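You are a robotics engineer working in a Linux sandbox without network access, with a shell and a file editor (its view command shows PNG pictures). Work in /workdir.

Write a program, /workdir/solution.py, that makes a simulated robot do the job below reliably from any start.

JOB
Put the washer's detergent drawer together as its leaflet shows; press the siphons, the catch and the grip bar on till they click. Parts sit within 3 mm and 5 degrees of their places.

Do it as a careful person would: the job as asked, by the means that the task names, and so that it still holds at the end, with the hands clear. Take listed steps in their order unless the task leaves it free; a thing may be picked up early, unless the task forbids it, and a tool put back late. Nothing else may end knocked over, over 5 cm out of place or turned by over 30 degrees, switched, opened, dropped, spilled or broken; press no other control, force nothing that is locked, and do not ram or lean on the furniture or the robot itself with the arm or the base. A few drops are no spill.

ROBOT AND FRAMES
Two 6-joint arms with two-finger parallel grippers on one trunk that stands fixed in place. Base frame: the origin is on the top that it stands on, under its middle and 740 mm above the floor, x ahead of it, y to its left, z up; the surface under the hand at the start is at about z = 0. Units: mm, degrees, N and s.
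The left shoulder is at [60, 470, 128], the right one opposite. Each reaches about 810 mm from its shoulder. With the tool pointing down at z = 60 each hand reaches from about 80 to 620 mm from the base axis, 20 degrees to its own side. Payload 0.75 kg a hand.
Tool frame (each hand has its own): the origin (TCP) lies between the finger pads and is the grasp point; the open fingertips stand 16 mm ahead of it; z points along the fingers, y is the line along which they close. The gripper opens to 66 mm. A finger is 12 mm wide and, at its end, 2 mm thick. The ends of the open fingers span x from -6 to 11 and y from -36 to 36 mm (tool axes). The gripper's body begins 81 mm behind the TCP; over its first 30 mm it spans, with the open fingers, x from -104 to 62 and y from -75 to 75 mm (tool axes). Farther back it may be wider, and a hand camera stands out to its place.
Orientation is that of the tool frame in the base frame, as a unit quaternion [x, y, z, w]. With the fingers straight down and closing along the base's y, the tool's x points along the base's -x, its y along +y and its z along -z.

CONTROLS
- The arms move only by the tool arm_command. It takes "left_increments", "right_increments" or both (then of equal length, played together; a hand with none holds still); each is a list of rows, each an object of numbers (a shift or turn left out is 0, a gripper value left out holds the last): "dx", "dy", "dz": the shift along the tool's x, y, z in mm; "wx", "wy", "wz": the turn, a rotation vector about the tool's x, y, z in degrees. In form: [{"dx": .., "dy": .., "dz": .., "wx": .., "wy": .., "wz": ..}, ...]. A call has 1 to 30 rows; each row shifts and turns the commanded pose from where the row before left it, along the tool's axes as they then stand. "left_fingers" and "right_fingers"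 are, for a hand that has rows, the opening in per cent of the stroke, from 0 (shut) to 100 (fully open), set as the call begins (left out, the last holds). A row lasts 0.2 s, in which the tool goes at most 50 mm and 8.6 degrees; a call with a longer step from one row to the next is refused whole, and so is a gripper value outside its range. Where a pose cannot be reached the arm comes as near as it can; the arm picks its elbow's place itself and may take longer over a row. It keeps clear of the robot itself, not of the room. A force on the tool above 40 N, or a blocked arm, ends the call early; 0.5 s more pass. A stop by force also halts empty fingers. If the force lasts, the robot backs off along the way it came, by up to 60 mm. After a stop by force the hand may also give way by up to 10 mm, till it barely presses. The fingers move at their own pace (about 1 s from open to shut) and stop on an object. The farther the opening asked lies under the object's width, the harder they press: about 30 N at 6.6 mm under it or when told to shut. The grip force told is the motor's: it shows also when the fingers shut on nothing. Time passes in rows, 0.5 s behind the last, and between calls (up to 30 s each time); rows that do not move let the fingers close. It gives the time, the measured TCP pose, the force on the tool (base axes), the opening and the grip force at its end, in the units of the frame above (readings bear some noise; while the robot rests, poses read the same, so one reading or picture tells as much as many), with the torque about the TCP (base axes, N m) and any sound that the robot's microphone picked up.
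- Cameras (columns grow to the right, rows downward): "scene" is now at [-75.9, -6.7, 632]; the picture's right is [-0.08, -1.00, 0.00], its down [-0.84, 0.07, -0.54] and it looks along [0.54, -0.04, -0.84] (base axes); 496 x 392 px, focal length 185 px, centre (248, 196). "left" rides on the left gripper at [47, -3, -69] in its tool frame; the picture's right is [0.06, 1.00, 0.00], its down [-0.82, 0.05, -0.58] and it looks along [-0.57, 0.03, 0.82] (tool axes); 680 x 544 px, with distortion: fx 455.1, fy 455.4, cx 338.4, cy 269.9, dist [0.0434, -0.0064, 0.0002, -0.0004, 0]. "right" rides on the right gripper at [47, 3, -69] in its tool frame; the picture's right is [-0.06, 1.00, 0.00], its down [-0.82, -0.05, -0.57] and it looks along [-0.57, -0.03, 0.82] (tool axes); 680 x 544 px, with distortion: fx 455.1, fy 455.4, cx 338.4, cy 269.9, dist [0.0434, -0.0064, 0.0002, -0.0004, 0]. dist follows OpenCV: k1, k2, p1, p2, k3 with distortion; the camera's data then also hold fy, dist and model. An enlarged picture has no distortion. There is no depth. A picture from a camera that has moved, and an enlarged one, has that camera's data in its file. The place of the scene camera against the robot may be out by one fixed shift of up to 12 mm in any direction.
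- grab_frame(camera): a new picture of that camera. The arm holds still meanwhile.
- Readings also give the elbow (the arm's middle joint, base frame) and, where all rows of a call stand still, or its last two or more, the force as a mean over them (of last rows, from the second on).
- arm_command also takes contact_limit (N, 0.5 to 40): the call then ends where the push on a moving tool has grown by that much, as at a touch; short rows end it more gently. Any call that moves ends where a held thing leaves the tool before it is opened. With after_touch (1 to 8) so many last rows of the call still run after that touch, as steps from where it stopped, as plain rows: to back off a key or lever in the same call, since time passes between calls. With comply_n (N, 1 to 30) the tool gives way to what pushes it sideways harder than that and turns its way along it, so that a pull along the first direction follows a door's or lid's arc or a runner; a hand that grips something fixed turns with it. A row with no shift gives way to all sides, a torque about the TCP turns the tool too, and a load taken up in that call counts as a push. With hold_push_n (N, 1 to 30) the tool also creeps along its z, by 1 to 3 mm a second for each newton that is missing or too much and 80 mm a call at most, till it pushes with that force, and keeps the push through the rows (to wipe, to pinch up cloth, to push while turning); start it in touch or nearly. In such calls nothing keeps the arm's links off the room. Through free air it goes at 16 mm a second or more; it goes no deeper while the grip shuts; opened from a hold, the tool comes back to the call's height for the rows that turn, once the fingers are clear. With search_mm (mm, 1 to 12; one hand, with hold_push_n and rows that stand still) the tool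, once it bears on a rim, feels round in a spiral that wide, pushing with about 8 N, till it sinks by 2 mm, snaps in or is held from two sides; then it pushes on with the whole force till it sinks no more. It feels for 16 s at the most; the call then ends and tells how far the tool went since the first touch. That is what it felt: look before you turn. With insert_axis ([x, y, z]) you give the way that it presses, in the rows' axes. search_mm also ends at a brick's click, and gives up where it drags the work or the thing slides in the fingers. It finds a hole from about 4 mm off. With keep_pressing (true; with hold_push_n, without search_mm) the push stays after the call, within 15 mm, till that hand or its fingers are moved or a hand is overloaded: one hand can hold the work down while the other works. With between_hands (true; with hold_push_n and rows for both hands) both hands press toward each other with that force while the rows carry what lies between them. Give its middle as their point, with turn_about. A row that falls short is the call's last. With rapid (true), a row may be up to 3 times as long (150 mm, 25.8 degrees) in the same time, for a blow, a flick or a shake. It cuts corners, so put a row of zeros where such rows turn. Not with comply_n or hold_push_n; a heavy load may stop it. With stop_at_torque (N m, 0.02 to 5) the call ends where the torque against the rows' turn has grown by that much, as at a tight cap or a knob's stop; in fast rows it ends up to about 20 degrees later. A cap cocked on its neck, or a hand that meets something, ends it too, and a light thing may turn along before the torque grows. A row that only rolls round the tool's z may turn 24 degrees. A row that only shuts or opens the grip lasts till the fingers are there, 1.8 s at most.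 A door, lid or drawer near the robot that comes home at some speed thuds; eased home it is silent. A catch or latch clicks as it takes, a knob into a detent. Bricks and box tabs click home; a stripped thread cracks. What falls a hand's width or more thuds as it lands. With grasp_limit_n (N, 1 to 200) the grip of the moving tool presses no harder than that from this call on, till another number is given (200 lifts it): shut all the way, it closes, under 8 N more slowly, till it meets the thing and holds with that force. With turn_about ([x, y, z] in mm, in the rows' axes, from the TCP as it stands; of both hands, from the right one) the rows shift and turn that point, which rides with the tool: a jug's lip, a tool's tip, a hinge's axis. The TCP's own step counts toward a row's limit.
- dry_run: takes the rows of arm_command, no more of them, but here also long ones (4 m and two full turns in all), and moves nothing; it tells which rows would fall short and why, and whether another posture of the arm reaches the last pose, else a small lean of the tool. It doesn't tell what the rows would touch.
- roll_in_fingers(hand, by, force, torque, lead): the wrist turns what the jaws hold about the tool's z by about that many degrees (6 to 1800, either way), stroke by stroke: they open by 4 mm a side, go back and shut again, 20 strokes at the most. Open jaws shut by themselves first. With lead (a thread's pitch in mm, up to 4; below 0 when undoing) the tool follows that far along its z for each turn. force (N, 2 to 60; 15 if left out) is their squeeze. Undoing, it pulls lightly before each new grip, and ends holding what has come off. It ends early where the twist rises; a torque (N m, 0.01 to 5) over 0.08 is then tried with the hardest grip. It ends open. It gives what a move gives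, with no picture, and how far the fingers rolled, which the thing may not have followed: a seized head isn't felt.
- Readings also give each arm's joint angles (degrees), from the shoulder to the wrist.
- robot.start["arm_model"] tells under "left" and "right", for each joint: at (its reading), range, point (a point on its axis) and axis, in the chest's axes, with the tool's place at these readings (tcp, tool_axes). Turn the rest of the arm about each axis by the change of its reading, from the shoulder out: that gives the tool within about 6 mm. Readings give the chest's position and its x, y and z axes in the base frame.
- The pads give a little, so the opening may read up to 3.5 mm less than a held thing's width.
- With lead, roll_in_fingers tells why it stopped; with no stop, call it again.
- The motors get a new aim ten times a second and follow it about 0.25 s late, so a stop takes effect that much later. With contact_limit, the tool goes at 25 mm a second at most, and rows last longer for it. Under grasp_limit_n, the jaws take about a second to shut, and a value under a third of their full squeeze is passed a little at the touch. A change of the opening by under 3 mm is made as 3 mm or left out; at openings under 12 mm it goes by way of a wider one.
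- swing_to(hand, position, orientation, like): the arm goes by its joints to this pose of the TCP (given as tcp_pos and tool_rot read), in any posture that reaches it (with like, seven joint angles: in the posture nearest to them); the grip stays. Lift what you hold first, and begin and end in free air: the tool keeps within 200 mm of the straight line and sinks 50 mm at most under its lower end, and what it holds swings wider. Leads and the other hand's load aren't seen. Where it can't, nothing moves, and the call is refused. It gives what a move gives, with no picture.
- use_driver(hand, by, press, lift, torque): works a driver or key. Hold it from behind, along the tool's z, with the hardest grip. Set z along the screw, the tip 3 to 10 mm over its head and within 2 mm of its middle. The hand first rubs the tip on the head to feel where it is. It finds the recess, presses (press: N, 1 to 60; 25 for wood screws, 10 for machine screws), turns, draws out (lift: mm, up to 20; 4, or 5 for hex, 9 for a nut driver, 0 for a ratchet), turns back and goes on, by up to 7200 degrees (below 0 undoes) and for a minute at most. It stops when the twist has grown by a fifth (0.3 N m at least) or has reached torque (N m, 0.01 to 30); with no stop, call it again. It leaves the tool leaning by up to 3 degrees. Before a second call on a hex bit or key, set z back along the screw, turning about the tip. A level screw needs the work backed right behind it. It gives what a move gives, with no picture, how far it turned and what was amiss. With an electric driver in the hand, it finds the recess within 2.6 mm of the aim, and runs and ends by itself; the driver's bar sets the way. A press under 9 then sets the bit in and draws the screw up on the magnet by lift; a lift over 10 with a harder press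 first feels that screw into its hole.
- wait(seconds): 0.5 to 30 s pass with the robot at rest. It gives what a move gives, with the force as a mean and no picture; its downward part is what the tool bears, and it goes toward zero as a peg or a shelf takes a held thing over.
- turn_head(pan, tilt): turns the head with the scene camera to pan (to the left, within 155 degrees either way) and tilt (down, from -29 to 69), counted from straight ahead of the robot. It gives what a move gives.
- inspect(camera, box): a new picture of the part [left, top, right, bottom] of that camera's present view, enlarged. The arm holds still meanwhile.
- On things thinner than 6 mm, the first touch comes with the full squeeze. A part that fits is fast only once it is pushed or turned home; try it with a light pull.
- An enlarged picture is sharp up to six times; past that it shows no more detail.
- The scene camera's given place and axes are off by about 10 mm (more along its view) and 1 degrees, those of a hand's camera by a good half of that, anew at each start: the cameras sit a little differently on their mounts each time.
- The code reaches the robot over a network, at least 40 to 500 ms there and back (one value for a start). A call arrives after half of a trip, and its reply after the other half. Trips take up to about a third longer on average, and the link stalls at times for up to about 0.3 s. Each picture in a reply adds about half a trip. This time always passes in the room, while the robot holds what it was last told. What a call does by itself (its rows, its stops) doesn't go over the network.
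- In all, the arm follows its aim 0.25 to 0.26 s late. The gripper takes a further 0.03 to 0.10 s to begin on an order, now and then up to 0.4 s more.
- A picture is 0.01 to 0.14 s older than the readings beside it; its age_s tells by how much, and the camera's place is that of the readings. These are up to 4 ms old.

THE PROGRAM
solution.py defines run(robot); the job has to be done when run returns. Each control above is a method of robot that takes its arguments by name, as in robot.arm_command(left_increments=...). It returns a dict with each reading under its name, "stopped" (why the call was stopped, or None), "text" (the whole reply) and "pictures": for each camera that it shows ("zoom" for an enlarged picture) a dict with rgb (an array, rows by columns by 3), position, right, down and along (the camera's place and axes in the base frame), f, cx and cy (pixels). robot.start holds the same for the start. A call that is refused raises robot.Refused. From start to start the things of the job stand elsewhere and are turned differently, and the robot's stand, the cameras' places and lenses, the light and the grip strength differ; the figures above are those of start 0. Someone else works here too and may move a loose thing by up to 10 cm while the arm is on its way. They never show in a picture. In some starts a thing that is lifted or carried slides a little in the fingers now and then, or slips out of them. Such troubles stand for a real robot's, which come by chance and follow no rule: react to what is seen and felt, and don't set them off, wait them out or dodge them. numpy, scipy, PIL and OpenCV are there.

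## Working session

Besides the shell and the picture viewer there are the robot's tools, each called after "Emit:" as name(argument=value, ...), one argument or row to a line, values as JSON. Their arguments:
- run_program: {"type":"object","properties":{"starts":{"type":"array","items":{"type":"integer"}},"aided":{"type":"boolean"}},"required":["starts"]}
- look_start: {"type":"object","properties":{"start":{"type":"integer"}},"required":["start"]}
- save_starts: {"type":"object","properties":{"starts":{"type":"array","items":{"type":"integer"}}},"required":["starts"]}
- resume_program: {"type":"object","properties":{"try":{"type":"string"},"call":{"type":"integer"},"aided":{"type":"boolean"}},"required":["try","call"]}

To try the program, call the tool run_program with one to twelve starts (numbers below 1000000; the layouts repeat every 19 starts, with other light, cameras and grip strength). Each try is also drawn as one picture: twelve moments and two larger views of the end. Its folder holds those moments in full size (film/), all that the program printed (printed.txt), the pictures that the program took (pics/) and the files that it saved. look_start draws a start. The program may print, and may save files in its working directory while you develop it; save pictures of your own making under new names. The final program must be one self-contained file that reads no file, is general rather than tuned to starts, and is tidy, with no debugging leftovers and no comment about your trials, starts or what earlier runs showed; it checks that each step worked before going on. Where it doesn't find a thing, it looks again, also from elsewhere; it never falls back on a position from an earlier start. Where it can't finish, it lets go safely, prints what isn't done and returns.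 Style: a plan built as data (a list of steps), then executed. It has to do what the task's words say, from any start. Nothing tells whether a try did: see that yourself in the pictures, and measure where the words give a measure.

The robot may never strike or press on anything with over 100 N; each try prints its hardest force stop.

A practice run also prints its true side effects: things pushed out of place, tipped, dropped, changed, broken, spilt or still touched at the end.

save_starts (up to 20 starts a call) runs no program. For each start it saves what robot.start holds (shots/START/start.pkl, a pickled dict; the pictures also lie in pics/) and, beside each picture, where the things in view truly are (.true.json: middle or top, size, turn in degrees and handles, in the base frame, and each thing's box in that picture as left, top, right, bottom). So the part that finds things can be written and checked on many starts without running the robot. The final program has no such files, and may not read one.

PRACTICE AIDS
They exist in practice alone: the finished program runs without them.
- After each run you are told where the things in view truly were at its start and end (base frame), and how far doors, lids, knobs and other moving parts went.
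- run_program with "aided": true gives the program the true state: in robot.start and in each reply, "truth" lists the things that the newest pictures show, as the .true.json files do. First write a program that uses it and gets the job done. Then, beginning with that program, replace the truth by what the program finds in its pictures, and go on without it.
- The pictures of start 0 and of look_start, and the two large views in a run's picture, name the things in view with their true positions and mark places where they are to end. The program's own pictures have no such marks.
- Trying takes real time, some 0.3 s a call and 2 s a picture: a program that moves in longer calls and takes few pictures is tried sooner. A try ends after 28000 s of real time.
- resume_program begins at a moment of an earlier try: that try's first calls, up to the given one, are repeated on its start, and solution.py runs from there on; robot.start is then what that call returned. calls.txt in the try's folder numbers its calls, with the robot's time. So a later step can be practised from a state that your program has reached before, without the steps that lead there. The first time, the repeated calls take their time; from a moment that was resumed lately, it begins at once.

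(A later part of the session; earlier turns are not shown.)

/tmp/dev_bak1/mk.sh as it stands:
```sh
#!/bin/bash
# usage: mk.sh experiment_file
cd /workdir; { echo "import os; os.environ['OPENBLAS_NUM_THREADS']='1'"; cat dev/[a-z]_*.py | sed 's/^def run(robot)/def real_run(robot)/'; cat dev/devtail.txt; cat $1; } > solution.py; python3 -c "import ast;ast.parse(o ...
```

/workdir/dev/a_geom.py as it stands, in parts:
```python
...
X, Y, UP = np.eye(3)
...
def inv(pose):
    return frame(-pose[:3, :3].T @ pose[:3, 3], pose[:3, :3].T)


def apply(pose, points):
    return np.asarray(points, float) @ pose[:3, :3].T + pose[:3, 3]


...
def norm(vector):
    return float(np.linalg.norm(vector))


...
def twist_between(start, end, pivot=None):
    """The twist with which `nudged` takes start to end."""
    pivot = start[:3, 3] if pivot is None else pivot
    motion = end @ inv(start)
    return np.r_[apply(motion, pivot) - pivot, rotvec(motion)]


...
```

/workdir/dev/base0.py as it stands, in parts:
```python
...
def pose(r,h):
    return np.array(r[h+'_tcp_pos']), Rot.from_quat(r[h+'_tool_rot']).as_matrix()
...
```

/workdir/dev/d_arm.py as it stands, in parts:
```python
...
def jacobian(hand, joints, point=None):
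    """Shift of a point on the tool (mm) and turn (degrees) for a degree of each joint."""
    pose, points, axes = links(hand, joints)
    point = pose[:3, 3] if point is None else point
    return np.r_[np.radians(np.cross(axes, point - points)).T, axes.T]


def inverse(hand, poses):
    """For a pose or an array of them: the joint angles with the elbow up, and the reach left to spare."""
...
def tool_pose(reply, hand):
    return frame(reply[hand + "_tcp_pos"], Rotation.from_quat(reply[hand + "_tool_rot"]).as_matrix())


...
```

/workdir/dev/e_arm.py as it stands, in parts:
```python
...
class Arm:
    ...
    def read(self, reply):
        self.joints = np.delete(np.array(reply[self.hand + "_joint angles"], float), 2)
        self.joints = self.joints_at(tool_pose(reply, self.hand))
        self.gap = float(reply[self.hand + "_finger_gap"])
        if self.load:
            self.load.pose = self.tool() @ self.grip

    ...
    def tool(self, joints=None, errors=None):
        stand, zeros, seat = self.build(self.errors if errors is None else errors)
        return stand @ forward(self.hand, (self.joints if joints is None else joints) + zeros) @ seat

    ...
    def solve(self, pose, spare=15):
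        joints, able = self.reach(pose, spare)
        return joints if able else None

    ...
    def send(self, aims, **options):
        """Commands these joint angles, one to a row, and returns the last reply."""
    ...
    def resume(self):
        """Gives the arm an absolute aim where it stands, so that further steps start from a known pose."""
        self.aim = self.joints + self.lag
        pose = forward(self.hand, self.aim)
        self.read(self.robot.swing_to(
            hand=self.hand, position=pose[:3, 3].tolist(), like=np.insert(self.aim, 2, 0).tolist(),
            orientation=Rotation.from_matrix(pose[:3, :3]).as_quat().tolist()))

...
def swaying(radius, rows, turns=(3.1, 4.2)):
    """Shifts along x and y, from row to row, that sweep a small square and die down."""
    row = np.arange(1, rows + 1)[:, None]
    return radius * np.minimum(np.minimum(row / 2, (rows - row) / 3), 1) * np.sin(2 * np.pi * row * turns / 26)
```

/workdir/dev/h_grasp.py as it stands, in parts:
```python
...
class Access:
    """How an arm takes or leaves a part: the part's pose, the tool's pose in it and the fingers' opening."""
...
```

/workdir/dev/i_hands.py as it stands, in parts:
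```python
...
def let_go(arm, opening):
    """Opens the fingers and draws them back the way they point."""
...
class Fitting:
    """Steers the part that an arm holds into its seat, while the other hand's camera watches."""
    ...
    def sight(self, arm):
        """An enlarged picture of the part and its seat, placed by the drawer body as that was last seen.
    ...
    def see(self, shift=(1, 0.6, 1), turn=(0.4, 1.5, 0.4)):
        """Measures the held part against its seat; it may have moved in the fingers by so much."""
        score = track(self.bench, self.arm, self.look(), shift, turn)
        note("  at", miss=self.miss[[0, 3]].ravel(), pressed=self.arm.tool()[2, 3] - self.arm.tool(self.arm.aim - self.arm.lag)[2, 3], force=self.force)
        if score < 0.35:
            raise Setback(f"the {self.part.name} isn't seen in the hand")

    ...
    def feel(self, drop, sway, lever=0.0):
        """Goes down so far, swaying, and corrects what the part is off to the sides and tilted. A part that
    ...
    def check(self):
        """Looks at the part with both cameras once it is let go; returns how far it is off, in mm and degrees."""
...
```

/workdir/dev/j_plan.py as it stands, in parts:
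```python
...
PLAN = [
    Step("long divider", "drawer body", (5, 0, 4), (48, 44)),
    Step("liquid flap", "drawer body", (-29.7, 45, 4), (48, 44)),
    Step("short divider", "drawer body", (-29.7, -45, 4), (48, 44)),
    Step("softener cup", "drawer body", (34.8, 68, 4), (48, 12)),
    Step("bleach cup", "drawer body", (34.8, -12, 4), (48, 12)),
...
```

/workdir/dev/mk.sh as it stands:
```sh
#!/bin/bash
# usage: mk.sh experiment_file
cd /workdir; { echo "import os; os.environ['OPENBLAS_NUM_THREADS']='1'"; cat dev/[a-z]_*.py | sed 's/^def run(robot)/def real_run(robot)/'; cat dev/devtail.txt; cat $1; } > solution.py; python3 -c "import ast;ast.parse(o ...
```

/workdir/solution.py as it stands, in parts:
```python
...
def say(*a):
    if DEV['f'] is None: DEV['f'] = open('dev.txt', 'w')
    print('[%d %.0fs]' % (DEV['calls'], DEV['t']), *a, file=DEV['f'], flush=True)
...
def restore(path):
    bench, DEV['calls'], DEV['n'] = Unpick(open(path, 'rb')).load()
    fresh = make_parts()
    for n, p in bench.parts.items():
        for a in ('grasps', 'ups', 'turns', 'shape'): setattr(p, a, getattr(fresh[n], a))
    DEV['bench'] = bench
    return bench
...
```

```bash
cd /workdir; cat dev/i_hands.py dev/j_plan.py
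```

```text
# ---------------------------------------------------------------- taking and leaving parts

FINGERTIPS = np.array([TIP + 8 * X, TIP - 8 * X])


def take(bench, part, way):
    """Checks the part's pose once more from just above it, grips it and lifts it."""
    arm, part.pose = way.arm, way.pose
    bench.move(arm, arm.solve(backed(way.tool, STANDOFF), 0))
    view = bench.look(arm)
    result = refine(part.sightings + [view], part, bench.things, doubt(2.5, 2), 4)
    note("pregrasp", view, [part], score=result.score(view), n=result.counts.get((view, part)), moved=twist_between(way.pose, part.pose, part.middle))
    if result.counts.get((view, part), 0) > 15 and result.score(view) < 0.4:
        part.pose = way.pose
        raise Setback(f"the {part.name} isn't where it was")
    way.pose = part.pose
    arm.set_gap(way.opening)
    for back, across, down in ((22, 1.5, 4), (0, 1.2, 1.5)):
        arm.glide(backed(way.tool, back))
        arm.settle(backed(way.tool, back), FINGERTIPS, across, down)
    miss = twist_between(np.eye(4), inv(way.tool) @ arm.tool())
    arm.set_gap(0, 8)
    note("gripped", gap=arm.gap, width=way.width, miss=miss, after=twist_between(np.eye(4), inv(way.tool) @ arm.tool()))
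    part.sightings = []
    if not max(0.8, way.width - 4) < arm.gap < way.width + 2.5:
        let_go(arm, way.opening)
        raise Setback(f"the fingers didn't close on the {part.name} as they should")
    arm.load, arm.grip = part, inv(way.grasp @ nudged(np.eye(4), miss * [1, 0, 1, 0, 1, 0]))
    arm.glide(shifted(arm.tool(), LIFT * UP), 7)
    note("lifted", gap=arm.gap)


def let_go(arm, opening):
    """Opens the fingers and draws them back the way they point."""
    arm.load = None
    arm.relax()
    arm.set_gap(opening)
    arm.glide(backed(arm.tool(), 25), 5, 0)
    arm.glide(backed(arm.tool(), STANDOFF - 25))
    arm.set_gap(STROKE, 4)


def grip_doubt(arm, shift, turn):
    """The covariance of a held part's pose, from the doubts along and about the tool's axes."""
    tool = arm.tool()
    lever = np.radians(np.cross(tool[:3, :3].T, arm.load.middle - tool[:3, 3])).T
    rates = np.block([[tool[:3, :3], lever], [np.zeros((3, 3)), tool[:3, :3]]])
    return rates @ doubt(shift, turn) @ rates.T


def track(bench, arm, views, shift, turn):
    """Measures the pose of what the arm holds, which may be off by so much along and about the tool's axes."""
    part, tool, view = arm.load, arm.tool(), views[-1]
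    expected, covariance = part.pose, grip_doubt(arm, shift, turn)
    steps = int(turn[1] * np.radians(part.shape.radius) / 0.6)
    motions = [nudged(np.eye(4), np.r_[0, 0, 0, angle * tool[:3, 1]], apply(tool, [TIP[0], 0, 8]))
               for angle in np.linspace(-2.5, 2.5, 2 * steps + 1) * turn[1] * (steps > 0)]
    reach = 2.5 * max(shift) * view.f / norm(part.middle - view.middle) + 4
    starts = [pan(view, part.middle, pixels) @ motion @ expected
              for motion, pixels in sweep(view, [part], bench.things, motions, reach)]
    score = best_fit(views, part, bench.things, [expected] + starts, (expected, covariance))
    for v in views: note("track", v, [part, bench.body], score=score, moved=twist_between(expected, part.pose, part.middle))
    arm.grip = inv(tool) @ part.pose
    return score


def set_down(bench, way):
    """Puts the held part down on a free spot, to take it again in another way."""
    arm, part = way.arm, way.arm.load
    bench.move(arm, arm.solve(shifted(way.tool, LIFT * UP), 0))
    picture, joints = bench.photograph(arm)
    track(bench, arm, [bench.view(arm, joints, picture)], (2.5, 1, 2.5), (1, 5, 1))
    goal = nearest_twin(part, way.pose, part.pose) @ inv(arm.grip)
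    arm.glide(shifted(goal, 8 * UP))
    arm.glide(goal, 2, 0)
    let_go(arm, way.opening)


# ---------------------------------------------------------------- fitting a part into its seat

class Fitting:
    """Steers the part that an arm holds into its seat, while the other hand's camera watches."""

    def __init__(self, bench, step, way):
        self.bench, self.step, self.way = bench, step, way
        self.arm, self.part, self.host = way.arm, bench.parts[step.part], bench.find(step.host)
        corners = self.part.shape.bounds.corners
        self.feet = corners[corners[:, 2] == corners[:, 2].min()]
        self.views, self.force = {}, 0.0

    @property
    def seat(self):
        return nearest_twin(self.part, self.host.pose @ frame(self.step.seat), self.part.pose)

    @property
    def miss(self):
        """From each of the part's lower corners to its place."""
        return apply(self.seat, self.feet) - apply(self.part.pose, self.feet)

    @property
    def height(self):
        return -self.miss[:, 2].min()

    def goal(self, height):
        return shifted(self.seat, height * UP) @ inv(self.arm.grip)

    def sight(self, arm):
        """An enlarged picture of the part and its seat, placed by the drawer body as that was last seen.
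        Returns it with the pose at which its camera was expected and the doubt about that."""
        bench, corners, seat = self.bench, self.part.shape.bounds.corners, self.seat
        around = seat[:3, 3] + block((-50, 50), (-50, 50), (45,))
        picture, joints = bench.photograph(arm, np.r_[apply(self.part.pose, corners), apply(seat, corners), around])
        view, own, earlier = bench.view(arm, joints, picture), arm.camera_doubt(joints), self.views.get(arm)
        if earlier is not None:
            view.pose, view.score = earlier.pose @ inv(earlier.told) @ view.told, earlier.score
            own = own * min(1, 0.15 + norm(view.middle - earlier.middle) / 20) ** 2
        expected, loose = view.pose, 2 * own + doubt((2.5, 2.5, 0), (0, 0, 0.6))
        score = fit([(view, bench.body)], {view: (expected, loose)}, bench.things, (6, 4, 3)).score(view)
        if score < view.score - 0.04:
            nearby, view.pose = view.pose, expected
            shifts = [(x, y, 0) for x, y in itertools.product((-4, 0, 4), repeat=2)]
            if place_camera(view, [bench.body], bench.things, loose, shifts).score(view) < score + 0.03:
                view.pose = nearby
        self.views[arm] = view
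        return view, (expected, own)

    def look(self):
        """Takes a picture with each hand and finds from both where the drawer body has slid to."""
        bench, body = self.bench, self.bench.body
        priors = dict(self.sight(arm) for arm in (self.arm, self.arm.mate))
        views, priors[body] = list(priors), (body.pose, doubt((2, 2, 0.01), (0.01, 0.01, 0.7)))
        result = fit([(view, body) for view in views], priors, bench.things, (4, 3, 2.5))
        bench.place_fitted()
        for view in views:
            view.score = result.score(view)
        note("sight", score=[v.score for v in views], own=twist_between(priors[views[0]][0], views[0].pose, self.part.middle), mate=twist_between(priors[views[1]][0], views[1].pose, self.part.middle)[:3], body=twist_between(priors[body][0], body.pose, self.part.middle)[[0, 1, 5]])
        if result.score(body) < 0.45:
            for view in views: note("badsight", view, [body])
            raise Setback("the drawer body isn't where it was")
        return views

    def see(self, shift=(1, 0.6, 1), turn=(0.4, 1.5, 0.4)):
        """Measures the held part against its seat; it may have moved in the fingers by so much."""
        score = track(self.bench, self.arm, self.look(), shift, turn)
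        note("  at", miss=self.miss[[0, 3]].ravel(), pressed=self.arm.tool()[2, 3] - self.arm.tool(self.arm.aim - self.arm.lag)[2, 3], force=self.force)
        if score < 0.35:
            raise Setback(f"the {self.part.name} isn't seen in the hand")

    def post_watcher(self):
        """Takes the other hand's camera to where it adds most to the holding hand's own."""
        bench, arm, part = self.bench, self.arm, self.part
        now, distance = (arm.joints, part.pose), max(200, 2.2 * part.shape.radius)
        seated = arm.reach(self.goal(0), 0)[0], self.seat
        posts = bench.viewpoints(arm.mate, (part.middle + apply(self.seat, part.shape.middle)) / 2,
                                 (distance, distance + 60), (24, 36, 50), (now[0], seated[0]))
        costs = np.zeros(len(posts))
        for (arm.joints, part.pose), weight in ((seated, 0.3), (now, 1)):
            own = 0.3 * bench.insights(arm, [arm.joints], part)[0]
            costs += [weight * vagueness(part, own + more) for more in bench.insights(arm.mate, posts, part)]
        bench.take_best(arm.mate, posts, costs)

    def measure(self):
        """The first look at the held part over its seat, and at the part that it goes on."""
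        bench, host = self.bench, self.host
        self.post_watcher()
        self.see((2.5, 2, 2.5), (1.5, 5, 1.5))
        if host is not bench.body:
            was = host.pose
            result = fit([(view, host) for view in self.views.values()], {host: (host.pose, doubt(0.7, 0.5))},
                         bench.things, (8, 6, 4, 3, 2.5))
            host.on_body = inv(bench.body.pose) @ host.pose
            for view in self.views.values(): note("host", view, [host], score=result.score(host), moved=twist_between(was, host.pose, self.seat[:3, 3]))

    def feel(self, drop, sway, lever=0.0):
        """Goes down so far, swaying, and corrects what the part is off to the sides and tilted. A part that
        has turned in the fingers is tilted back further by `lever`, to bear on its high end."""
        arm, middle = self.arm, apply(self.part.pose, self.feet).mean(0)
        twist = twist_between(self.part.pose, shifted(self.seat, -self.miss[:, 2].mean() * UP), middle)
        closing = arm.tool()[:3, 1]
        tilt = 0.7 * twist[3:] * [1, 1, 0] + lever * (twist[3:] @ closing) * closing
        aside = nudged(np.eye(4), np.clip(0.7 * twist, -2, 2) * [1, 1, 0, 0, 0, 1], middle)
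        onward = nudged(np.eye(4), np.r_[0, 0, -drop, np.clip(tilt, -2.5, 2.5)], middle)
        reply = arm.wiggle(aside, onward, apply(arm.grip, self.feet), sway)
        self.force = reply[arm.hand + "_wrist_force"][2]
        return reply

    def pass_lip(self, lip):
        """Feels the part past an edge that lies so high over its seat; tells whether it went in."""
        stalls = 0
        while self.height > lip - 2.5:
            before, askew = self.height, np.ptp(self.miss[:, 2])
            if stalls > 3 or askew > 13:
                return False
            if before > lip + 8:
                self.feel(before - lip - 3, swaying(0.8, 6 + int(before - lip) // 3))
            elif before < lip + 2 and askew > 3:
                self.feel(np.clip(4 - askew / 2, 0, 2), swaying(2.2 + 0.3 * stalls, 26, (1, 1.5)), lever=0.9)
            else:
                self.feel(1.2 if stalls else 3.5, swaying(1.6 + 0.4 * stalls, 26))
            self.see()
            stalls = stalls + 1 if self.height > before - 0.8 and self.height < lip + 2 else 0
        return True

    def insert(self):
        """Gets the part past all the edges on the way to its seat."""
        arm, top = self.arm, self.step.lips[0]
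        self.bench.move(arm, arm.solve(shifted(self.way.tool, (top + RISE) * UP), 0))
        arm.glide(self.goal(top + 16))
        self.measure()
        for _ in range(4):
            arm.glide(self.goal(top + 12), 3)
            arm.glide(self.goal(top + 3.5), 2)
            self.see()
            if all(self.pass_lip(lip) for lip in self.step.lips):
                return
            note("retry")
            arm.glide(shifted(arm.tool(), (top + 16 + self.miss[:, 2].max()) * UP), 4, 0)
            self.see()
        raise Setback(f"the {self.part.name} doesn't go in")

    def lower(self):
        """Takes the part down to its seat between the guides that it has entered."""
        for _ in range(4):
            lowest = -self.miss[:, 2].mean()
            if lowest < 1 or lowest < 3 and self.force > 9:
                return
            self.feel(lowest + 1, swaying(0.8, 6 + int(lowest / 3)))
            self.see()

    def check(self):
        """Looks at the part with both cameras once it is let go; returns how far it is off, in mm and degrees."""
        bench, part = self.bench, self.part
        part.on_body = inv(bench.body.pose) @ part.pose
        views = self.look()
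        part.on_body = None
        starts = [part.pose] + [shifted(self.seat, height * UP) for height in (0, 2, 4)]
        score = best_fit(views, part, bench.things, starts, (self.seat, doubt(3, 3)))
        off = twist_between(self.seat, part.pose, part.middle)
        note("check", views[0], [part, bench.body], score=score, off=off)
        note("check", views[1], [part, bench.body])
        part.on_body = inv(bench.body.pose) @ part.pose
        return off


# ---------------------------------------------------------------- the plan

@dataclass(frozen=True)
class Step:
    """A part, what it goes on, its seat there, the heights over that seat of the edges that it has to
    get past, and whether it is pressed on till it clicks."""
    part: str
    host: str
    seat: tuple
    lips: tuple
    clicks: bool = False


PLAN = [
    Step("long divider", "drawer body", (5, 0, 4), (48, 44)),
    Step("liquid flap", "drawer body", (-29.7, 45, 4), (48, 44)),
    Step("short divider", "drawer body", (-29.7, -45, 4), (48, 44)),
    Step("softener cup", "drawer body", (34.8, 68, 4), (48, 12)),
    Step("bleach cup", "drawer body", (34.8, -12, 4), (48, 12)),
    Step("softener siphon", "softener cup", (0, 0, 6), (32,), clicks=True),
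    Step("bleach siphon", "bleach cup", (0, 0, 6), (32,), clicks=True),
    Step("release catch", "drawer body", (35, -85, 36), (12,), clicks=True),
    Step("front panel", "drawer body", (0, 144.5, 0), (52, 50)),
    Step("grip bar", "front panel", (0, 0, 66), (8,), clicks=True),
]


def fetch(bench, step):
    """Gets the step's part into a hand, held so that it can be fitted; returns how it is to be left."""
    part = bench.parts[step.part]
    for _ in range(4):
        bench.locate(part)
        seat = bench.find(step.host).pose @ frame(step.seat)
        way, leave, final = Planner(bench, part).plan(seat, step.lips[0] + RISE)
        note("plan", part=part.name, hand=way.arm.hand, final=final, leans=[angle_between(w.tool[:3, 2], -UP) for w in (way, leave)], width=way.width, joints=leave.arm.solve(leave.tool, 0))
        take(bench, part, way)
        if final:
            return leave
        set_down(bench, leave)
    raise Setback(f"the {part.name} can't be taken the right way")
```

```bash
cd /workdir; cat dev/devtail.txt; echo ------; cat /tmp/step.txt; echo ------; cat /tmp/x7.txt | tail -40; echo -----; cat /tmp/x8.txt; cat dev/lg.sh
```

```text
# ======== DEV ========
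import pickle, time, sys, os, io, traceback
np.set_printoptions(precision=2, suppress=True, linewidth=200)
cv2.setNumThreads(1)
DEV = {'calls': 0, 'log': [], 'n': 0, 'f': None, 't': 0.0}
def say(*a):
    if DEV['f'] is None: DEV['f'] = open('dev.txt', 'w')
    print('[%d %.0fs]' % (DEV['calls'], DEV['t']), *a, file=DEV['f'], flush=True)
def fmt(v):
    if isinstance(v, (float, np.floating)): return '%.2f' % v
    if isinstance(v, np.ndarray): return '[' + ' '.join('%.1f' % x if abs(x) > 5 else '%.2f' % x for x in v.ravel()) + ']'
    if isinstance(v, (list, tuple)): return '(' + ' '.join(fmt(x) for x in v) + ')'
    return str(v)
def note(tag, view=None, things=(), **k):
    if view is not None:
        DEV['n'] += 1; tag = 'v%03d_%s' % (DEV['n'], tag)
        im = view.rgb.copy()
        for t in things:
            s = view.samples(t, DEV['bench'].things, 4, 2500)
            for u in view.project(apply(t.pose, s[:, 0]))[0]:
                cv2.circle(im, tuple((u * 16).round().astype(int)), 9, (255, 0, 0) if t.colour not in ('orange', 'brown') else (0, 255, 255), -1, cv2.LINE_AA, 4)
        cv2.imwrite(tag + '.jpg', im[::-1, ::-1, ::-1], [cv2.IMWRITE_JPEG_QUALITY, 88])
    say(tag, ' '.join('%s=%s' % (a, fmt(b)) for a, b in k.items()))
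class Spy:
    def __init__(s, robot): s.r = robot; s.start = robot.start; s.Refused = robot.Refused
    def __getattr__(s, name):
        f = getattr(s.r, name)
        def g(**k):
            r = f(**k); DEV['calls'] += 1; DEV['t'] = r.get('time_s', DEV['t'])
            b = DEV.get('bench')
            DEV['log'].append((DEV['calls'], name, k, {a: v for a, v in r.items() if a != 'pictures'}, b and [(a.aim, a.lag) for a in b.arms]))
            if r.get('stopped'): say('STOPPED', r['stopped'])
            for l in r.get('text', '').split('\n'):
                if any(w in l.lower() for w in ('sound', 'click', 'thud', 'heard')): say('SOUND', l)
            return r
        return g
class Pick(pickle.Pickler):
    def persistent_id(s, o):
        if isinstance(o, Spy): return 'robot'
        if isinstance(o, type) and globals().get(o.__name__) is o and o.__name__ in OWN: return 'class ' + o.__name__
    def reducer_override(s, o):
        if isinstance(o, View): o.forget()
        if type(o).__name__ in OWN and not isinstance(o, type): return blank, (type(o).__name__,), o.__dict__
        return NotImplemented
OWN = [n for n, v in list(globals().items()) if isinstance(v, type) and v.__module__ == __name__ and n not in ('Spy', 'Pick')]
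def blank(name): return object.__new__(globals()[name])
Pick.persistent_id = lambda s, o: 'robot' if isinstance(o, Spy) else 'blank' if o is blank else None
class Unpick(pickle.Unpickler):
    def persistent_load(s, p): return blank if p == 'blank' else DEV['robot']
def checkpoint(bench, tag):
    say('CHECKPOINT', tag, 'call', DEV['calls'], 'cpu %.0f' % time.process_time())
    with open('ck_%s.pkl' % tag, 'wb') as f: Pick(f).dump((bench, DEV['calls'], DEV['n']))
    pickle.dump(DEV['log'], open('log.pkl', 'wb'))
def restore(path):
    bench, DEV['calls'], DEV['n'] = Unpick(open(path, 'rb')).load()
    fresh = make_parts()
    for n, p in bench.parts.items():
        for a in ('grasps', 'ups', 'turns', 'shape'): setattr(p, a, getattr(fresh[n], a))
    DEV['bench'] = bench
    return bench
_init = Bench.__init__
def _spy_init(s, robot): _init(s, robot); DEV['bench'] = s
Bench.__init__ = _spy_init
def run(robot):
    DEV['robot'] = robot = Spy(robot)
    try: dev_run(robot)
    except Exception: say(traceback.format_exc()); print(traceback.format_exc()[-700:])
    pickle.dump(DEV['log'], open('log.pkl', 'wb'))
------
def do_step(b, step):
    say('STEP', step.part)
    f = Fitting(b, step, fetch(b, step)); f.insert(); arm = f.arm
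    if step.clicks:
        checkpoint(b, 'in_' + step.part.replace(' ', '_'))
        if f.height > 11: f.feel(f.height - 8, swaying(0.8, 12))
        for n in range(14):
            r = f.feel(2, swaying(0, 3))
            say('press h %.1f' % f.height, 'F', r[arm.hand + '_wrist_force'], [k for k in r if k not in ('text',) and 'left' not in k and 'right' not in k] if n == 0 else '')
            if 'click' in r['text'] or r[arm.hand + '_wrist_force'][2] > 32: say(r['text'][-300:]); break
        f.see()
    else:
        f.lower()
    let_go(arm, f.way.opening)
    f.check()
    b.move(arm, arm.home)
    checkpoint(b, step.part.replace(' ', '_'))
------
def do_step(b, step):
    say('STEP', step.part)
    f = Fitting(b, step, fetch(b, step)); f.insert(); arm = f.arm
    if step.clicks:
        checkpoint(b, 'in_' + step.part.replace(' ', '_'))
        if f.height > 11: f.feel(f.height - 8, swaying(0.8, 12))
        for n in range(14):
            r = f.feel(2, swaying(0, 3))
            say('press h %.1f' % f.height, 'F', r[arm.hand + '_wrist_force'], [k for k in r if k not in ('text',) and 'left' not in k and 'right' not in k] if n == 0 else '')
            if 'click' in r['text'] or r[arm.hand + '_wrist_force'][2] > 32: say(r['text'][-300:]); break
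        f.see()
    else:
        f.lower()
    let_go(arm, f.way.opening)
    f.check()
    b.move(arm, arm.home)
    checkpoint(b, step.part.replace(' ', '_'))
def dev_run(robot):
    b = Bench(robot); b.survey(); checkpoint(b, 'survey')
    for step in PLAN: do_step(b, step)
-----
def rep(tag, f, r):
    h = f.arm.hand
    say(tag, 'miss', f.miss[[0, 3]].ravel().round(1), 'F', r[h + '_wrist_force'], r.get(h + '_mean force'), r[h + '_moment'], [l for l in r['text'].split('\n') if not l.startswith(('left', 'right', 'chest', 'head', 'time'))])
def dev_run(robot):
    b = restore(f'/workdir/runs/028_start{START}/ck_in_softener_siphon.pkl')
    arm = b.arms[1]; step = PLAN[5]
    f = Fitting(b, step, Access(arm, None, None, 16, 30))
    f.see(); f.feel(f.height - 4, swaying(0.8, 12)); f.see()
    for push in (8, 16, 23, 30, 30):
        axis = (-arm.tool()[2, :3]).tolist()
        r = robot.arm_command(right_increments=[{'dx': 0}] * 6, hold_push_n=push, insert_axis=axis, **OPT)
        for a in b.arms: a.read(r)
        rep('push %d' % push, f, r)
    f.see()
    arm.resume(); f.see()
    let_go(arm, 30); f.check()
    # fingertip press
    arm.set_gap(0, 6)
    top = apply(f.part.pose, [0, 0, 53]); axes = arm.tool()[:3, :3]
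    goal = frame(top - axes @ TIP, axes)
    arm.glide(shifted(goal, 20 * UP)); arm.settle(shifted(goal, 8 * UP), FINGERTIPS); arm.glide(goal, 2, 0)
    for push in (12, 22, 30, 30):
        r = robot.arm_command(right_increments=[{'dx': 0}] * 6, hold_push_n=push, insert_axis=(-arm.tool()[2, :3]).tolist(), **OPT)
        for a in b.arms: a.read(r)
        rep('tip %d %s' % (push, (apply(arm.tool(), TIP) - top).round(1)), f, r)
    arm.resume(); arm.glide(shifted(arm.tool(), 15 * UP), 4, 0); arm.glide(backed(arm.tool(), 40)); arm.set_gap(66); f.check()
START=1; OPT={'comply_n': 3}
#!/bin/bash
# usage: lg.sh run_dir [from-pattern]
awk -v p="${2:-.}" '$0~p{f=1} f' /workdir/runs/$1/dev.txt | grep -v "_fix\|_track\|^ *File\|^  *~\|^    \|_check $\|sight score\|_scan\|lifted\|CHECKP" | cut -c1-${3:-150}
```

```bash
cd /workdir; cat > /tmp/x9.txt <<'EOF'
K = np.array([1.4, 4.6, 4.0, 1.2, 1.5, 0.35])
def dev_run(robot):
    b = restore(f'/workdir/runs/028_start{START}/ck_in_softener_siphon.pkl')
    arm = b.arms[1]; step = PLAN[5]
    f = Fitting(b, step, Access(arm, None, None, 16, 30))
    f.see(); f.feel(f.height - 3, swaying(0.8, 12)); f.see()
    base, j0, t0 = arm.aim, arm.joints, arm.tool()
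    point = apply(inv(arm.stand), f.part.pose[:3, 3] + 32 * UP)
    per = -np.degrees(jacobian(arm.hand, arm.joints, point)[2]) / 1000 / K
    say('joints', j0, 'per', per)
    last = 0
    for push in (8, 16, 22, 28, 34, 40, 46):
        r = arm.send([base + per * (last + (push - last) * min(1, k / 4)) for k in range(1, 7)]); last = push
        say('push', push, 'F', r['right_wrist_force'], 'M', r['right_moment'], 'dj', arm.joints - j0, 'tw', twist_between(t0, arm.tool(), f.part.pose[:3, 3]))
        if r['stopped']: break
        if push in (16, 28, 40):
            v, (e, own) = f.sight(arm); say('   own cam', twist_between(e, v.pose, f.part.pose[:3, 3]))
    if r['stopped']: arm.resume()
    else: arm.send([base + per * last * max(0, 1 - k / 8) for k in range(1, 11)])
    say('unloaded', 'dj', arm.joints - j0, 'tw', twist_between(t0, arm.tool(), f.part.pose[:3, 3]))
    f.see()
    let_go(arm, 30); f.check()
START=1
EOF
dev/mk.sh /tmp/x9.txt
```

```text
(no output)
```

Emit:
resume_program(
  try="028_start1",
  call=319,
)

```text
start 1: the program ran to its end; ended at 799 s after 22 calls; force stops 1, the hardest at 40 N; side effects: none; picture: runs/031_start1/film.png
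truly, at the start (base frame, mm): long divider middle [251.0, 0.0, 33.0], turned -90.0 degrees; short divider middle [259.0, 310.0, 40.0], turned -90.0 degrees; liquid flap middle [319.0, 310.0, 40.0], turned -90.0 degrees; softener cup middle [555.0, -363.0, 38.0], turned -173.0 degrees; bleach cup middle [384.0, -230.0, 39.0], turned -90.0 degrees; front panel middle [411.0, 398.0, 46.0], turned 93.0 degrees; softener siphon middle [437.0, -467.0, 13.0], turned 87.0 degrees; bleach siphon middle [461.0, -405.0, 16.0], turned -38.0 degrees; release catch middle [323.0, -272.0, 18.0], turned 178.0 degrees; grip bar middle [555.0, 291.0, 15.0], turned -104.0 degrees; drawer body middle [389.0, 4.0, 37.0], turned -90.0 degrees; detergent drawer board middle [379.0, 10.0, 12.0], turned -90.0 degrees; detergent drawer leaflet middle [649.0, 10.0, 133.0], turned -90.0 degrees
truly, at the end (base frame, mm): long divider middle [392.0, -3.0, 39.0], turned -90.0 degrees; short divider middle [361.0, -49.0, 46.0], turned 0.0 degrees; liquid flap middle [361.0, 41.0, 46.0], turned 0.0 degrees; softener cup middle [424.0, 64.0, 45.0], turned -90.0 degrees; bleach cup middle [426.0, -15.0, 45.0], turned -90.0 degrees; front panel middle [411.0, 398.0, 46.0], turned 93.0 degrees; softener siphon middle [424.0, 64.0, 50.0], turned -127.0 degrees; bleach siphon middle [461.0, -405.0, 16.0], turned -38.0 degrees; release catch middle [323.0, -272.0, 18.0], turned 178.0 degrees; grip bar middle [556.0, 291.0, 15.0], turned -104.0 degrees; drawer body middle [390.0, 0.0, 37.0], turned -90.0 degrees; detergent drawer board middle [379.0, 10.0, 12.0], turned -90.0 degrees; detergent drawer leaflet middle [649.0, 10.0, 133.0], turned -90.0 degrees
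```

```bash
cd /workdir; cut -c1-220 runs/031_start1/dev.txt
```

```text
[321 0s] sight score=(0.77 0.78) own=[0.21 0.59 -0.22 0.01 0.03 -0.07] mate=[-0.09 -0.46 -0.31] body=[0.04 -0.05 -0.05]
[321 0s] v158_track score=0.83 moved=[0.16 -0.03 -0.25 -0.08 0.08 -0.00]
[321 0s] v159_track score=0.83 moved=[0.16 -0.03 -0.25 -0.08 0.08 -0.00]
[321 0s]   at miss=[0.05 -0.56 -26.5 0.05 -0.56 -26.3] pressed=7.14 force=0.00
[324 773s] sight score=(0.61 0.74) own=[0.38 -0.78 0.26 0.03 -0.00 -0.08] mate=[-0.01 0.03 -0.06] body=[-0.02 -0.04 -0.01]
[324 773s] v160_track score=0.75 moved=[-0.24 -0.69 -0.43 -1.51 0.04 0.03]
[324 773s] v161_track score=0.75 moved=[-0.24 -0.69 -0.43 -1.51 0.04 0.03]
[324 773s]   at miss=[-1.00 1.22 -6.4 -1.00 1.21 -7.2] pressed=11.60 force=3.60
[324 773s] joints [ 52.94  41.84  62.42  18.17  41.54 -39.06] per [-0.    0.14  0.1  -0.02  0.07  0.02]
[325 776s] push 8 F [3.4, 2.7, 10.2] M [0.12, -0.14, -0.04] dj [-0.04  0.22  0.35  0.67 -0.04 -0.75] tw [-1.87 -0.55 -4.24 -0.12  0.37  0.35]
[326 778s] SOUND heard: snap
[326 778s] push 16 F [0.4, 0.2, 15.2] M [0.32, -0.14, -0.04] dj [-0.04  0.25  0.45  0.7   0.12 -0.34] tw [-3.12 -1.22 -5.48 -0.24  0.84  0.09]
[327 778s]    own cam [ 0.04 -0.63 -0.14  0.01 -0.01 -0.36]
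[328 781s] push 22 F [7.1, 10.4, 23.6] M [0.0, 0.01, -0.01] dj [-0.06  0.23  0.51  0.97  0.22 -0.67] tw [-3.8  -1.27 -5.59 -0.22  0.93  0.29]
[329 783s] push 28 F [12.4, 16.9, 31.6] M [-0.06, 0.08, 0.08] dj [-0.03  0.31  0.75  0.73  0.2  -0.12] tw [-4.78 -2.56 -8.28 -0.52  1.27 -0.05]
[330 783s]    own cam [ 0.49 -0.14 -0.01 -0.01 -0.    0.27]
[331 786s] STOPPED stopped in row 6 (right hand): the force on the tool passed its limit at 40 N (the readings are from after the stop); the commanded pose is now the measured one
[331 786s] push 34 F [-1.1, -1.6, 1.9] M [-0.25, 0.04, 0.03] dj [-0.03  0.28  0.82  0.74  0.16 -0.14] tw [-4.87 -2.67 -8.38 -0.53  1.27 -0.05]
[332 786s] unloaded dj [-0.02  0.28  0.8   0.72  0.18 -0.11] tw [-4.98 -2.57 -8.28 -0.53  1.27 -0.05]
[334 786s] sight score=(0.52 0.70) own=[-0.11 0.05 0.02 0.01 0.00 0.00] mate=[0.16 -0.03 0.19] body=[-0.10 -0.32 -0.04]
[334 786s] v162_track score=0.81 moved=[1.48 1.13 3.56 2.04 -2.09 -0.07]
[334 786s] v163_track score=0.81 moved=[1.48 1.13 3.56 2.04 -2.09 -0.07]
[334 786s]   at miss=[1.12 1.19 -1.71 1.12 1.19 -1.91] pressed=0.10 force=3.60
[341 798s] sight score=(0.79 0.69) own=[-0.77 1.00 0.15 -0.01 0.02 0.13] mate=[0.01 -0.03 0.04] body=[0.03 -0.12 -0.03]
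[341 798s] v164_check score=0.85 off=[-2.20 -0.73 2.12 -0.00 -0.85 0.00]
[341 798s] v165_check 
```

```bash
cd /workdir; cat > /tmp/k.py <<'EOF'
import pickle, sys, numpy as np
exec(''.join(open(f'/workdir/dev/{n}.py').read() for n in ('a_geom','b_models','c_vision','d_arm')))
np.set_printoptions(precision=2, suppress=True, linewidth=200)
log = pickle.load(open(sys.argv[1],'rb'))
hand='right'
for i,(n,name,k,r,aims) in enumerate(log):
    if name!='arm_command' or i+1>=len(log): continue
    q = np.delete(np.array(r[hand+'_joint angles']),2)
    aim = log[i+1][4][1][0]
    J = jacobian(hand,q)
    F = np.array(r[hand+'_wrist_force']); M=np.array(r[hand+'_moment'])
    tau = np.degrees(J[:3]).T@F/1000 + J[3:].T@M
    print(n, 'd', aim-q, 'tau', -tau, 'F', F)
EOF
python3 /tmp/k.py runs/031_start1/log.pkl; grep -n "def dev_run" -A3 /tmp/x9.txt | head -2; python3 - <<'EOF'
import pickle
log=pickle.load(open('/workdir/runs/031_start1/log.pkl','rb'))
print(log[7][3]['text'])
EOF
```

```text
322 d [ 0.11 -0.67  0.22  0.4  -0.42 -0.19] tau [0.87 2.29 1.92 0.02 0.7  0.02] F [2.7 1.5 3.6]
325 d [ 0.21  0.26  0.63 -0.38  0.24  0.59] tau [ 0.92  7.03  5.28 -0.3   1.98  0.03] F [ 3.4  2.7 10.2]
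326 d [ 0.21  1.39  1.43 -0.66  0.5   0.47] tau [ 0.19 10.21  6.54 -0.7   1.96 -0.  ] F [ 0.4  0.2 15.2]
328 d [ 0.21  2.23  2.04 -1.19  0.82  1.  ] tau [ 0.17 15.97 12.45 -1.23  4.44 -0.01] F [ 7.1 10.4 23.6]
329 d [ 0.21  2.98  2.25 -1.02  1.34  0.53] tau [ 0.63 21.56 17.58 -1.6   6.53  0.03] F [12.4 16.9 31.6]
331 d [ 0.16 -1.47 -0.21  0.17 -0.08  0.25] tau [-0.06  0.89  0.07  0.08 -0.34  0.04] F [-1.1 -1.6  1.9]
335 d [ 0.17 -1.47 -0.22  0.15  0.03  0.28] tau [0.7  0.34 0.8  0.07 0.49 0.  ] F [2.6 1.9 0.4]
336 d [-0.13 -1.47 -0.22 -0.25 -0.17  0.28] tau [-0.12  0.02  0.01 -0.05  0.09 -0.02] F [-0.4 -0.1 -0.2]
337 d [-0.12 -2.75 -0.15  0.09  0.27  0.29] tau [ 0.76  0.17  3.64 -0.14  2.75 -0.  ] F [ 9.8 12.9 -1.1]
338 d [-0.03 -2.81 -0.04  0.2   0.19  0.18] tau [ 0.3  -0.37  3.2  -0.27  2.51 -0.02] F [ 8.7 12.1 -1.5]
339 d [ 0.07 -2.71 -0.04  0.1  -0.61  0.18] tau [-0.27 -0.94  0.42  0.    0.68  0.05] F [ 2.   3.9 -2. ]
2:def dev_run(robot):
3-    b = restore(f'/workdir/runs/028_start{START}/ck_in_softener_siphon.pkl')
1.02 times; it has an f, cx and cy of its own
```

```bash
cd /workdir; cat > /tmp/k.py <<'EOF'
import pickle, sys, numpy as np
from scipy.spatial.transform import Rotation
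exec(''.join(open(f'/workdir/dev/{n}.py').read() for n in ('a_geom','b_models','c_vision','d_arm')))
np.set_printoptions(precision=2, suppress=True, linewidth=200)
import matplotlib; matplotlib.use('Agg')
EOF
python3 -c "import matplotlib" 2>&1 | tail -1
cat > /tmp/k.py <<'EOF'
import pickle, sys, numpy as np
exec(''.join(open(f'/workdir/dev/{n}.py').read() for n in ('a_geom','b_models','c_vision','d_arm')))
np.set_printoptions(precision=2, suppress=True, linewidth=200)
for path in sys.argv[1:]:
  log = pickle.load(open(path,'rb'))
  for h,hand in enumerate(('left','right')):
    D=[];T=[];Q=[]
    for i,(n,name,k,r,aims) in enumerate(log):
        if name!='arm_command' or i+1>=len(log) or hand+'_increments' not in k or r['stopped'] or log[i+1][4] is None or 'hold_push_n' in k: continue
        q = inverse(hand, tool_pose(r,hand))[0]
        aim = log[i+1][4][h][0]
        J = jacobian(hand,q)
        F = np.array(r[hand+'_wrist_force']); M=np.array(r[hand+'_moment'])
        tau = np.degrees(J[:3]).T@F/1000 + J[3:].T@M
        D.append(aim-q);T.append(-tau);Q.append(q)
    D,T,Q=map(np.array,(D,T,Q))
    if len(D)<10: continue
    near=np.linalg.norm(np.diff(Q,axis=0),axis=1)<12
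    dD,dT=np.diff(D,axis=0)[near],np.diff(T,axis=0)[near]
    print(path,hand,near.sum(),'slope',(dD*dT).sum(0)/(dD*dD).sum(0),'inv',(dT*dT).sum(0)/(dD*dT).sum(0),'sd d',dD.std(0))
    print(np.linalg.lstsq(dD,dT,rcond=None)[0].T)
EOF
python3 /tmp/k.py runs/028_start{1,7}/log.pkl
```

```text
ModuleNotFoundError: No module named 'matplotlib'
runs/028_start1/log.pkl left 54 slope [ 0.09  1.05  3.59  0.28  0.36 -0.01] inv [868.52   5.8   15.07   7.59  83.76  -1.71] sd d [0.11 0.71 0.37 0.22 0.3  0.27]
[[ 0.54  0.13  0.57 -1.61  0.49 -1.43]
 [ 0.95  1.3   3.49 -0.49  1.97 -0.58]
 [ 1.82  0.23  6.2  -0.23  5.07 -0.6 ]
 [-0.14 -0.01 -0.08  0.54  0.19  0.31]
 [ 1.5  -0.5   3.45  0.74  3.21  0.11]
 [ 0.    0.    0.    0.05  0.01  0.02]]
runs/028_start1/log.pkl right 75 slope [ 1.24  1.61  3.34  0.22 -0.02  0.01] inv [   47.98     7.99    10.54     7.48 -1398.25     1.19] sd d [0.12 0.51 0.44 0.34 0.31 0.34]
[[ 1.23 -0.14 -1.14 -0.63 -1.38 -0.16]
 [-0.45  2.01  3.79  0.19  2.65 -0.98]
 [-1.    0.91  6.05  0.52  5.41 -1.52]
 [ 0.51  0.07  0.49  0.3   0.49 -0.06]
 [-0.26  0.05  3.41  0.67  3.35 -0.48]
 [ 0.06 -0.01 -0.02  0.05 -0.01  0.05]]
runs/028_start7/log.pkl left 37 slope [ 2.69  1.09  4.16  0.26 -2.53  0.08] inv [ 28.65   5.03   8.11  11.75 -10.86   0.36] sd d [0.11 0.81 0.48 0.2  0.31 0.22]
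[[ 0.97  0.1  -1.25 -0.59 -0.63 -1.44]
 [-0.67  1.14  2.29  3.05  1.02  2.85]
 [-3.3   0.03  4.18  1.15  1.61  3.83]
 [-0.76  0.13  0.32  0.16  0.    0.39]
 [-0.36 -0.67  2.31  0.11  1.12  1.82]
 [-0.03  0.   -0.03  0.06 -0.03  0.1 ]]
runs/028_start7/log.pkl right 105 slope [0.38 1.06 3.72 0.26 0.19 0.03] inv [ 88.03   6.02  10.     5.92 106.04   0.89] sd d [0.13 0.59 0.38 0.28 0.3  0.28]
[[ 0.34  0.23 -0.46 -0.19 -0.36 -0.09]
 [ 0.48  1.01  3.33  1.2   2.23  0.15]
 [ 1.13 -0.54  5.92  0.5   4.41 -0.12]
 [-0.17  0.04  0.13  0.38  0.3   0.35]
 [ 0.05 -1.1   2.87  0.16  2.55 -0.  ]
 [ 0.01  0.01 -0.02  0.05 -0.04  0.05]]
```

```bash
cd /workdir; cat > /tmp/k.py <<'EOF'
import pickle, sys, numpy as np
exec(''.join(open(f'/workdir/dev/{n}.py').read() for n in ('a_geom','b_models','c_vision','d_arm')))
np.set_printoptions(precision=2, suppress=True, linewidth=200)
rows=[]
for path in sys.argv[1:]:
  log = pickle.load(open(path,'rb'))
  for h,hand in enumerate(('left','right')):
    last=None
    for i,(n,name,k,r,aims) in enumerate(log):
        if name!='arm_command' or i+1>=len(log) or hand+'_increments' not in k or r['stopped'] or log[i+1][4] is None or 'hold_push_n' in k: continue
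        q = inverse(hand, tool_pose(r,hand))[0]
        aim = log[i+1][4][h][0]
        J = jacobian(hand,q); J[:3]=np.degrees(J[:3])/1000
        W = np.r_[r[hand+'_wrist_force'],r[hand+'_moment']]
        cur=(q,aim-q,J,W,path)
        if last is not None and norm(q-last[0])<10: rows.append((cur,last))
        last=cur
print(len(rows))
for w in (1e-3,0.03,0.1,0.2,0.3,0.5,1,3,1e3):
  for lam in (0,):
    A=[];B=[]
    for cur,last in rows:
        def G(c):
            S=np.r_[1,1,1,w,w,w]
            M=c[2].T*S
            P=np.linalg.solve(M.T@M+1e-3*np.eye(6)*(0.3 if w<900 else 0),M.T)*S[:,None]
            return -P*c[1]
        A.append((G(cur)-G(last))[:3]);B.append((cur[3]-last[3])[:3])
    A=np.concatenate(A);B=np.concatenate(B)
    K=np.linalg.lstsq(A,B,rcond=None)[0]
    print(w,K,'res',np.std(A@K-B),np.std(B))
EOF
python3 /tmp/k.py runs/028_start{1,7,2,5}/log.pkl runs/031_start1/log.pkl
```

```text
379
0.001 [ -0.07   2.07   6.06   0.74   3.21 -78.37] res 4.028476348191962 5.378057217449468
0.03 [-0.23  1.62  3.12  0.05  1.73 -0.83] res 4.122875295052218 5.378057217449468
0.1 [ 1.69  1.22  2.2   0.2  -2.14 -0.85] res 4.030006868469926 5.378057217449468
0.2 [ 1.68  1.17  2.1   0.33 -2.14 -0.79] res 4.000049767190098 5.378057217449468
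0.3 [ 1.67  1.15  2.08  0.35 -2.14 -0.78] res 3.994659549246302 5.378057217449468
0.5 [ 1.67  1.15  2.07  0.37 -2.13 -0.78] res 3.991936413138532 5.378057217449468
1 [ 1.67  1.14  2.06  0.37 -2.13 -0.78] res 3.9907960289074045 5.378057217449468
3 [ 1.67  1.14  2.06  0.37 -2.13 -0.77] res 3.990459152372519 5.378057217449468
1000.0 [ 1.66  1.12  2.01  0.4  -2.12 -0.78] res 3.9896142483918027 5.378057217449468
```

```bash
cd /workdir; python3 - <<'EOF'
import pickle, json, glob
log=pickle.load(open('/workdir/runs/031_start1/log.pkl','rb'))
r=[l for l in log if l[0]==326][0][3]
print(r.keys()); print(r['text'])
f=sorted(glob.glob('shots/1/pics/*.true.json')); print(f)
d=json.load(open([x for x in f if 'scene' in x][0]))
print(json.dumps(d)[:3500])
EOF
```

```text
dict_keys(['stopped', 'text', 'time_s', 'left_tcp_pos', 'left_tool_rot', 'left_wrist_force', 'left_mean force', 'left_moment', 'left_finger_gap', 'left_grip_force', 'left_joint angles', 'left_elbow', 'right_tcp_pos', 'right_tool_rot', 'right_wrist_force', 'right_mean force', 'right_moment', 'right_finger_gap', 'right_grip_force', 'right_joint angles', 'right_elbow', "right joints allow a turn about the tool's z of", 'chest position', 'chest axes', 'head pan, tilt', 'heard'])
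time_s: 778.4
left_tcp_pos: [346.2, 140.4, 108.2]
left_tool_rot: [0.319, 0.917, -0.084, 0.223]
left_wrist_force: [-0.9, 1.2, 1.0]
left_mean force: [-0.76, 1.41, 1.32]
left_moment: [-0.01, 0.01, -0.02]
left_finger_gap: 65.8
left_grip_force: 0.0
left_joint angles: [51.5, 3.8, 0.0, 113.6, -9.1, 35.9, 19.3]
left_elbow: [109.1, 408.0, 423.0]
right_tcp_pos: [416.2, 72.2, 72.9]
right_tool_rot: [-0.622, 0.717, 0.172, 0.265]
right_wrist_force: [0.4, 0.2, 15.2]
right_mean force: [1.21, 2.22, 16.55]
right_moment: [0.32, -0.14, -0.04]
right_finger_gap: 14.7
right_grip_force: 24.8
right_joint angles: [52.9, 42.2, 0.0, 62.7, 18.8, 41.7, -39.4]
right_elbow: [208.1, -274.0, 310.0]
right joints allow a turn about the tool's z of: [210.0, -130.0]
chest position: [-0.0, -0.0, 128.0]
chest axes: [[1.0, 0.0, 0.0002], [0.0, 1.0, 0.0], [-0.0002, 0.0, 1.0]]
head pan, tilt: [-2.9, 51.4]
heard: snap
['shots/1/pics/000_left.true.json', 'shots/1/pics/000_right.true.json', 'shots/1/pics/000_scene.true.json']
{"time_s": 0.0, "things": [{"name": "long divider", "centre": [251.0, 0.0, 33.0], "size": [253.0, 9.0, 48.0], "yaw": -90.0, "tilt": 0, "foot_top_z": [9.0, 57.0], "box": [199, 226, 276, 237]}, {"name": "short divider", "centre": [259.0, 310.0, 40.0], "size": [65.0, 3.0, 62.0], "yaw": -90.0, "tilt": 0, "foot_top_z": [9.0, 71.0], "box": [132, 228, 157, 238]}, {"name": "liquid flap", "centre": [319.0, 310.0, 40.0], "size": [65.0, 3.0, 62.0], "yaw": -90.0, "tilt": 0, "foot_top_z": [9.0, 71.0], "box": [137, 213, 161, 223]}, {"name": "softener cup", "centre": [555.0, -363.0, 38.0], "size": [80.0, 54.0, 60.0], "yaw": -173.0, "tilt": 12, "foot_top_z": [0.0, 76.0], "box": [310, 154, 331, 176]}, {"name": "bleach cup", "centre": [384.0, -230.0, 39.0], "size": [60.0, 54.0, 60.0], "yaw": -90.0, "tilt": 0, "foot_top_z":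 [9.0, 69.0], "box": [288, 190, 309, 208]}, {"name": "front panel", "centre": [411.0, 398.0, 46.0], "size": [21.0, 152.0, 74.0], "yaw": 93.0, "tilt": 0, "foot_top_z": [9.0, 83.0], "box": [126, 195, 140, 219]}, {"name": "softener siphon", "centre": [437.0, -467.0, 13.0], "size": [28.0, 28.0, 53.0], "yaw": 87.0, "tilt": 80, "foot_top_z": [-8.0, 33.0], "box": [345, 184, 359, 193]}, {"name": "bleach siphon", "centre": [461.0, -405.0, 16.0], "size": [28.0, 28.0, 53.0], "yaw": -38.0, "tilt": 110, "foot_top_z": [-12.0, 43.0], "box": [329, 180, 342, 188]}, {"name": "release catch", "centre": [323.0, -272.0, 18.0], "size": [32.0, 18.0, 25.0], "yaw": 178.0, "tilt": 90, "foot_top_z": [9.0, 27.0], "box": [307, 209, 316, 218]}, {"name": "grip bar", "centre": [555.0, 291.0, 15.0], "size": [16.0, 90.0, 15.0], "yaw": -104.0, "tilt": 10, "foot_top_z": [0.0, 30.0], "box": [163, 172, 174, 182]}, {"name": "drawer body", "centre": [389.0, 4.0, 37.0], "size": [267.0, 132.0, 52.0], "yaw": -90.0, "tilt": 0, "foot_top_z": [11.0, 63.0], "box": [198, 180, 275, 219]}, {"name": "detergent drawer board", "centre": [379.0, 10.0, 12.0], "size": [820.0, 336.0, 23.0], "yaw": -90.0, "tilt": 0, "foot_top_z": [0.0, 23.0], "box": [110, 171, 356, 253]}, {"name": "detergent drawer leaflet", "centre": [649.0, 10.0, 133.0], "size": [420.0, 193.0, 265.0], "yaw": -90.0, "tilt": 0, "foot_top_z": [0.0, 265.0], "box": [176, 97, 285, 176]}]}
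```

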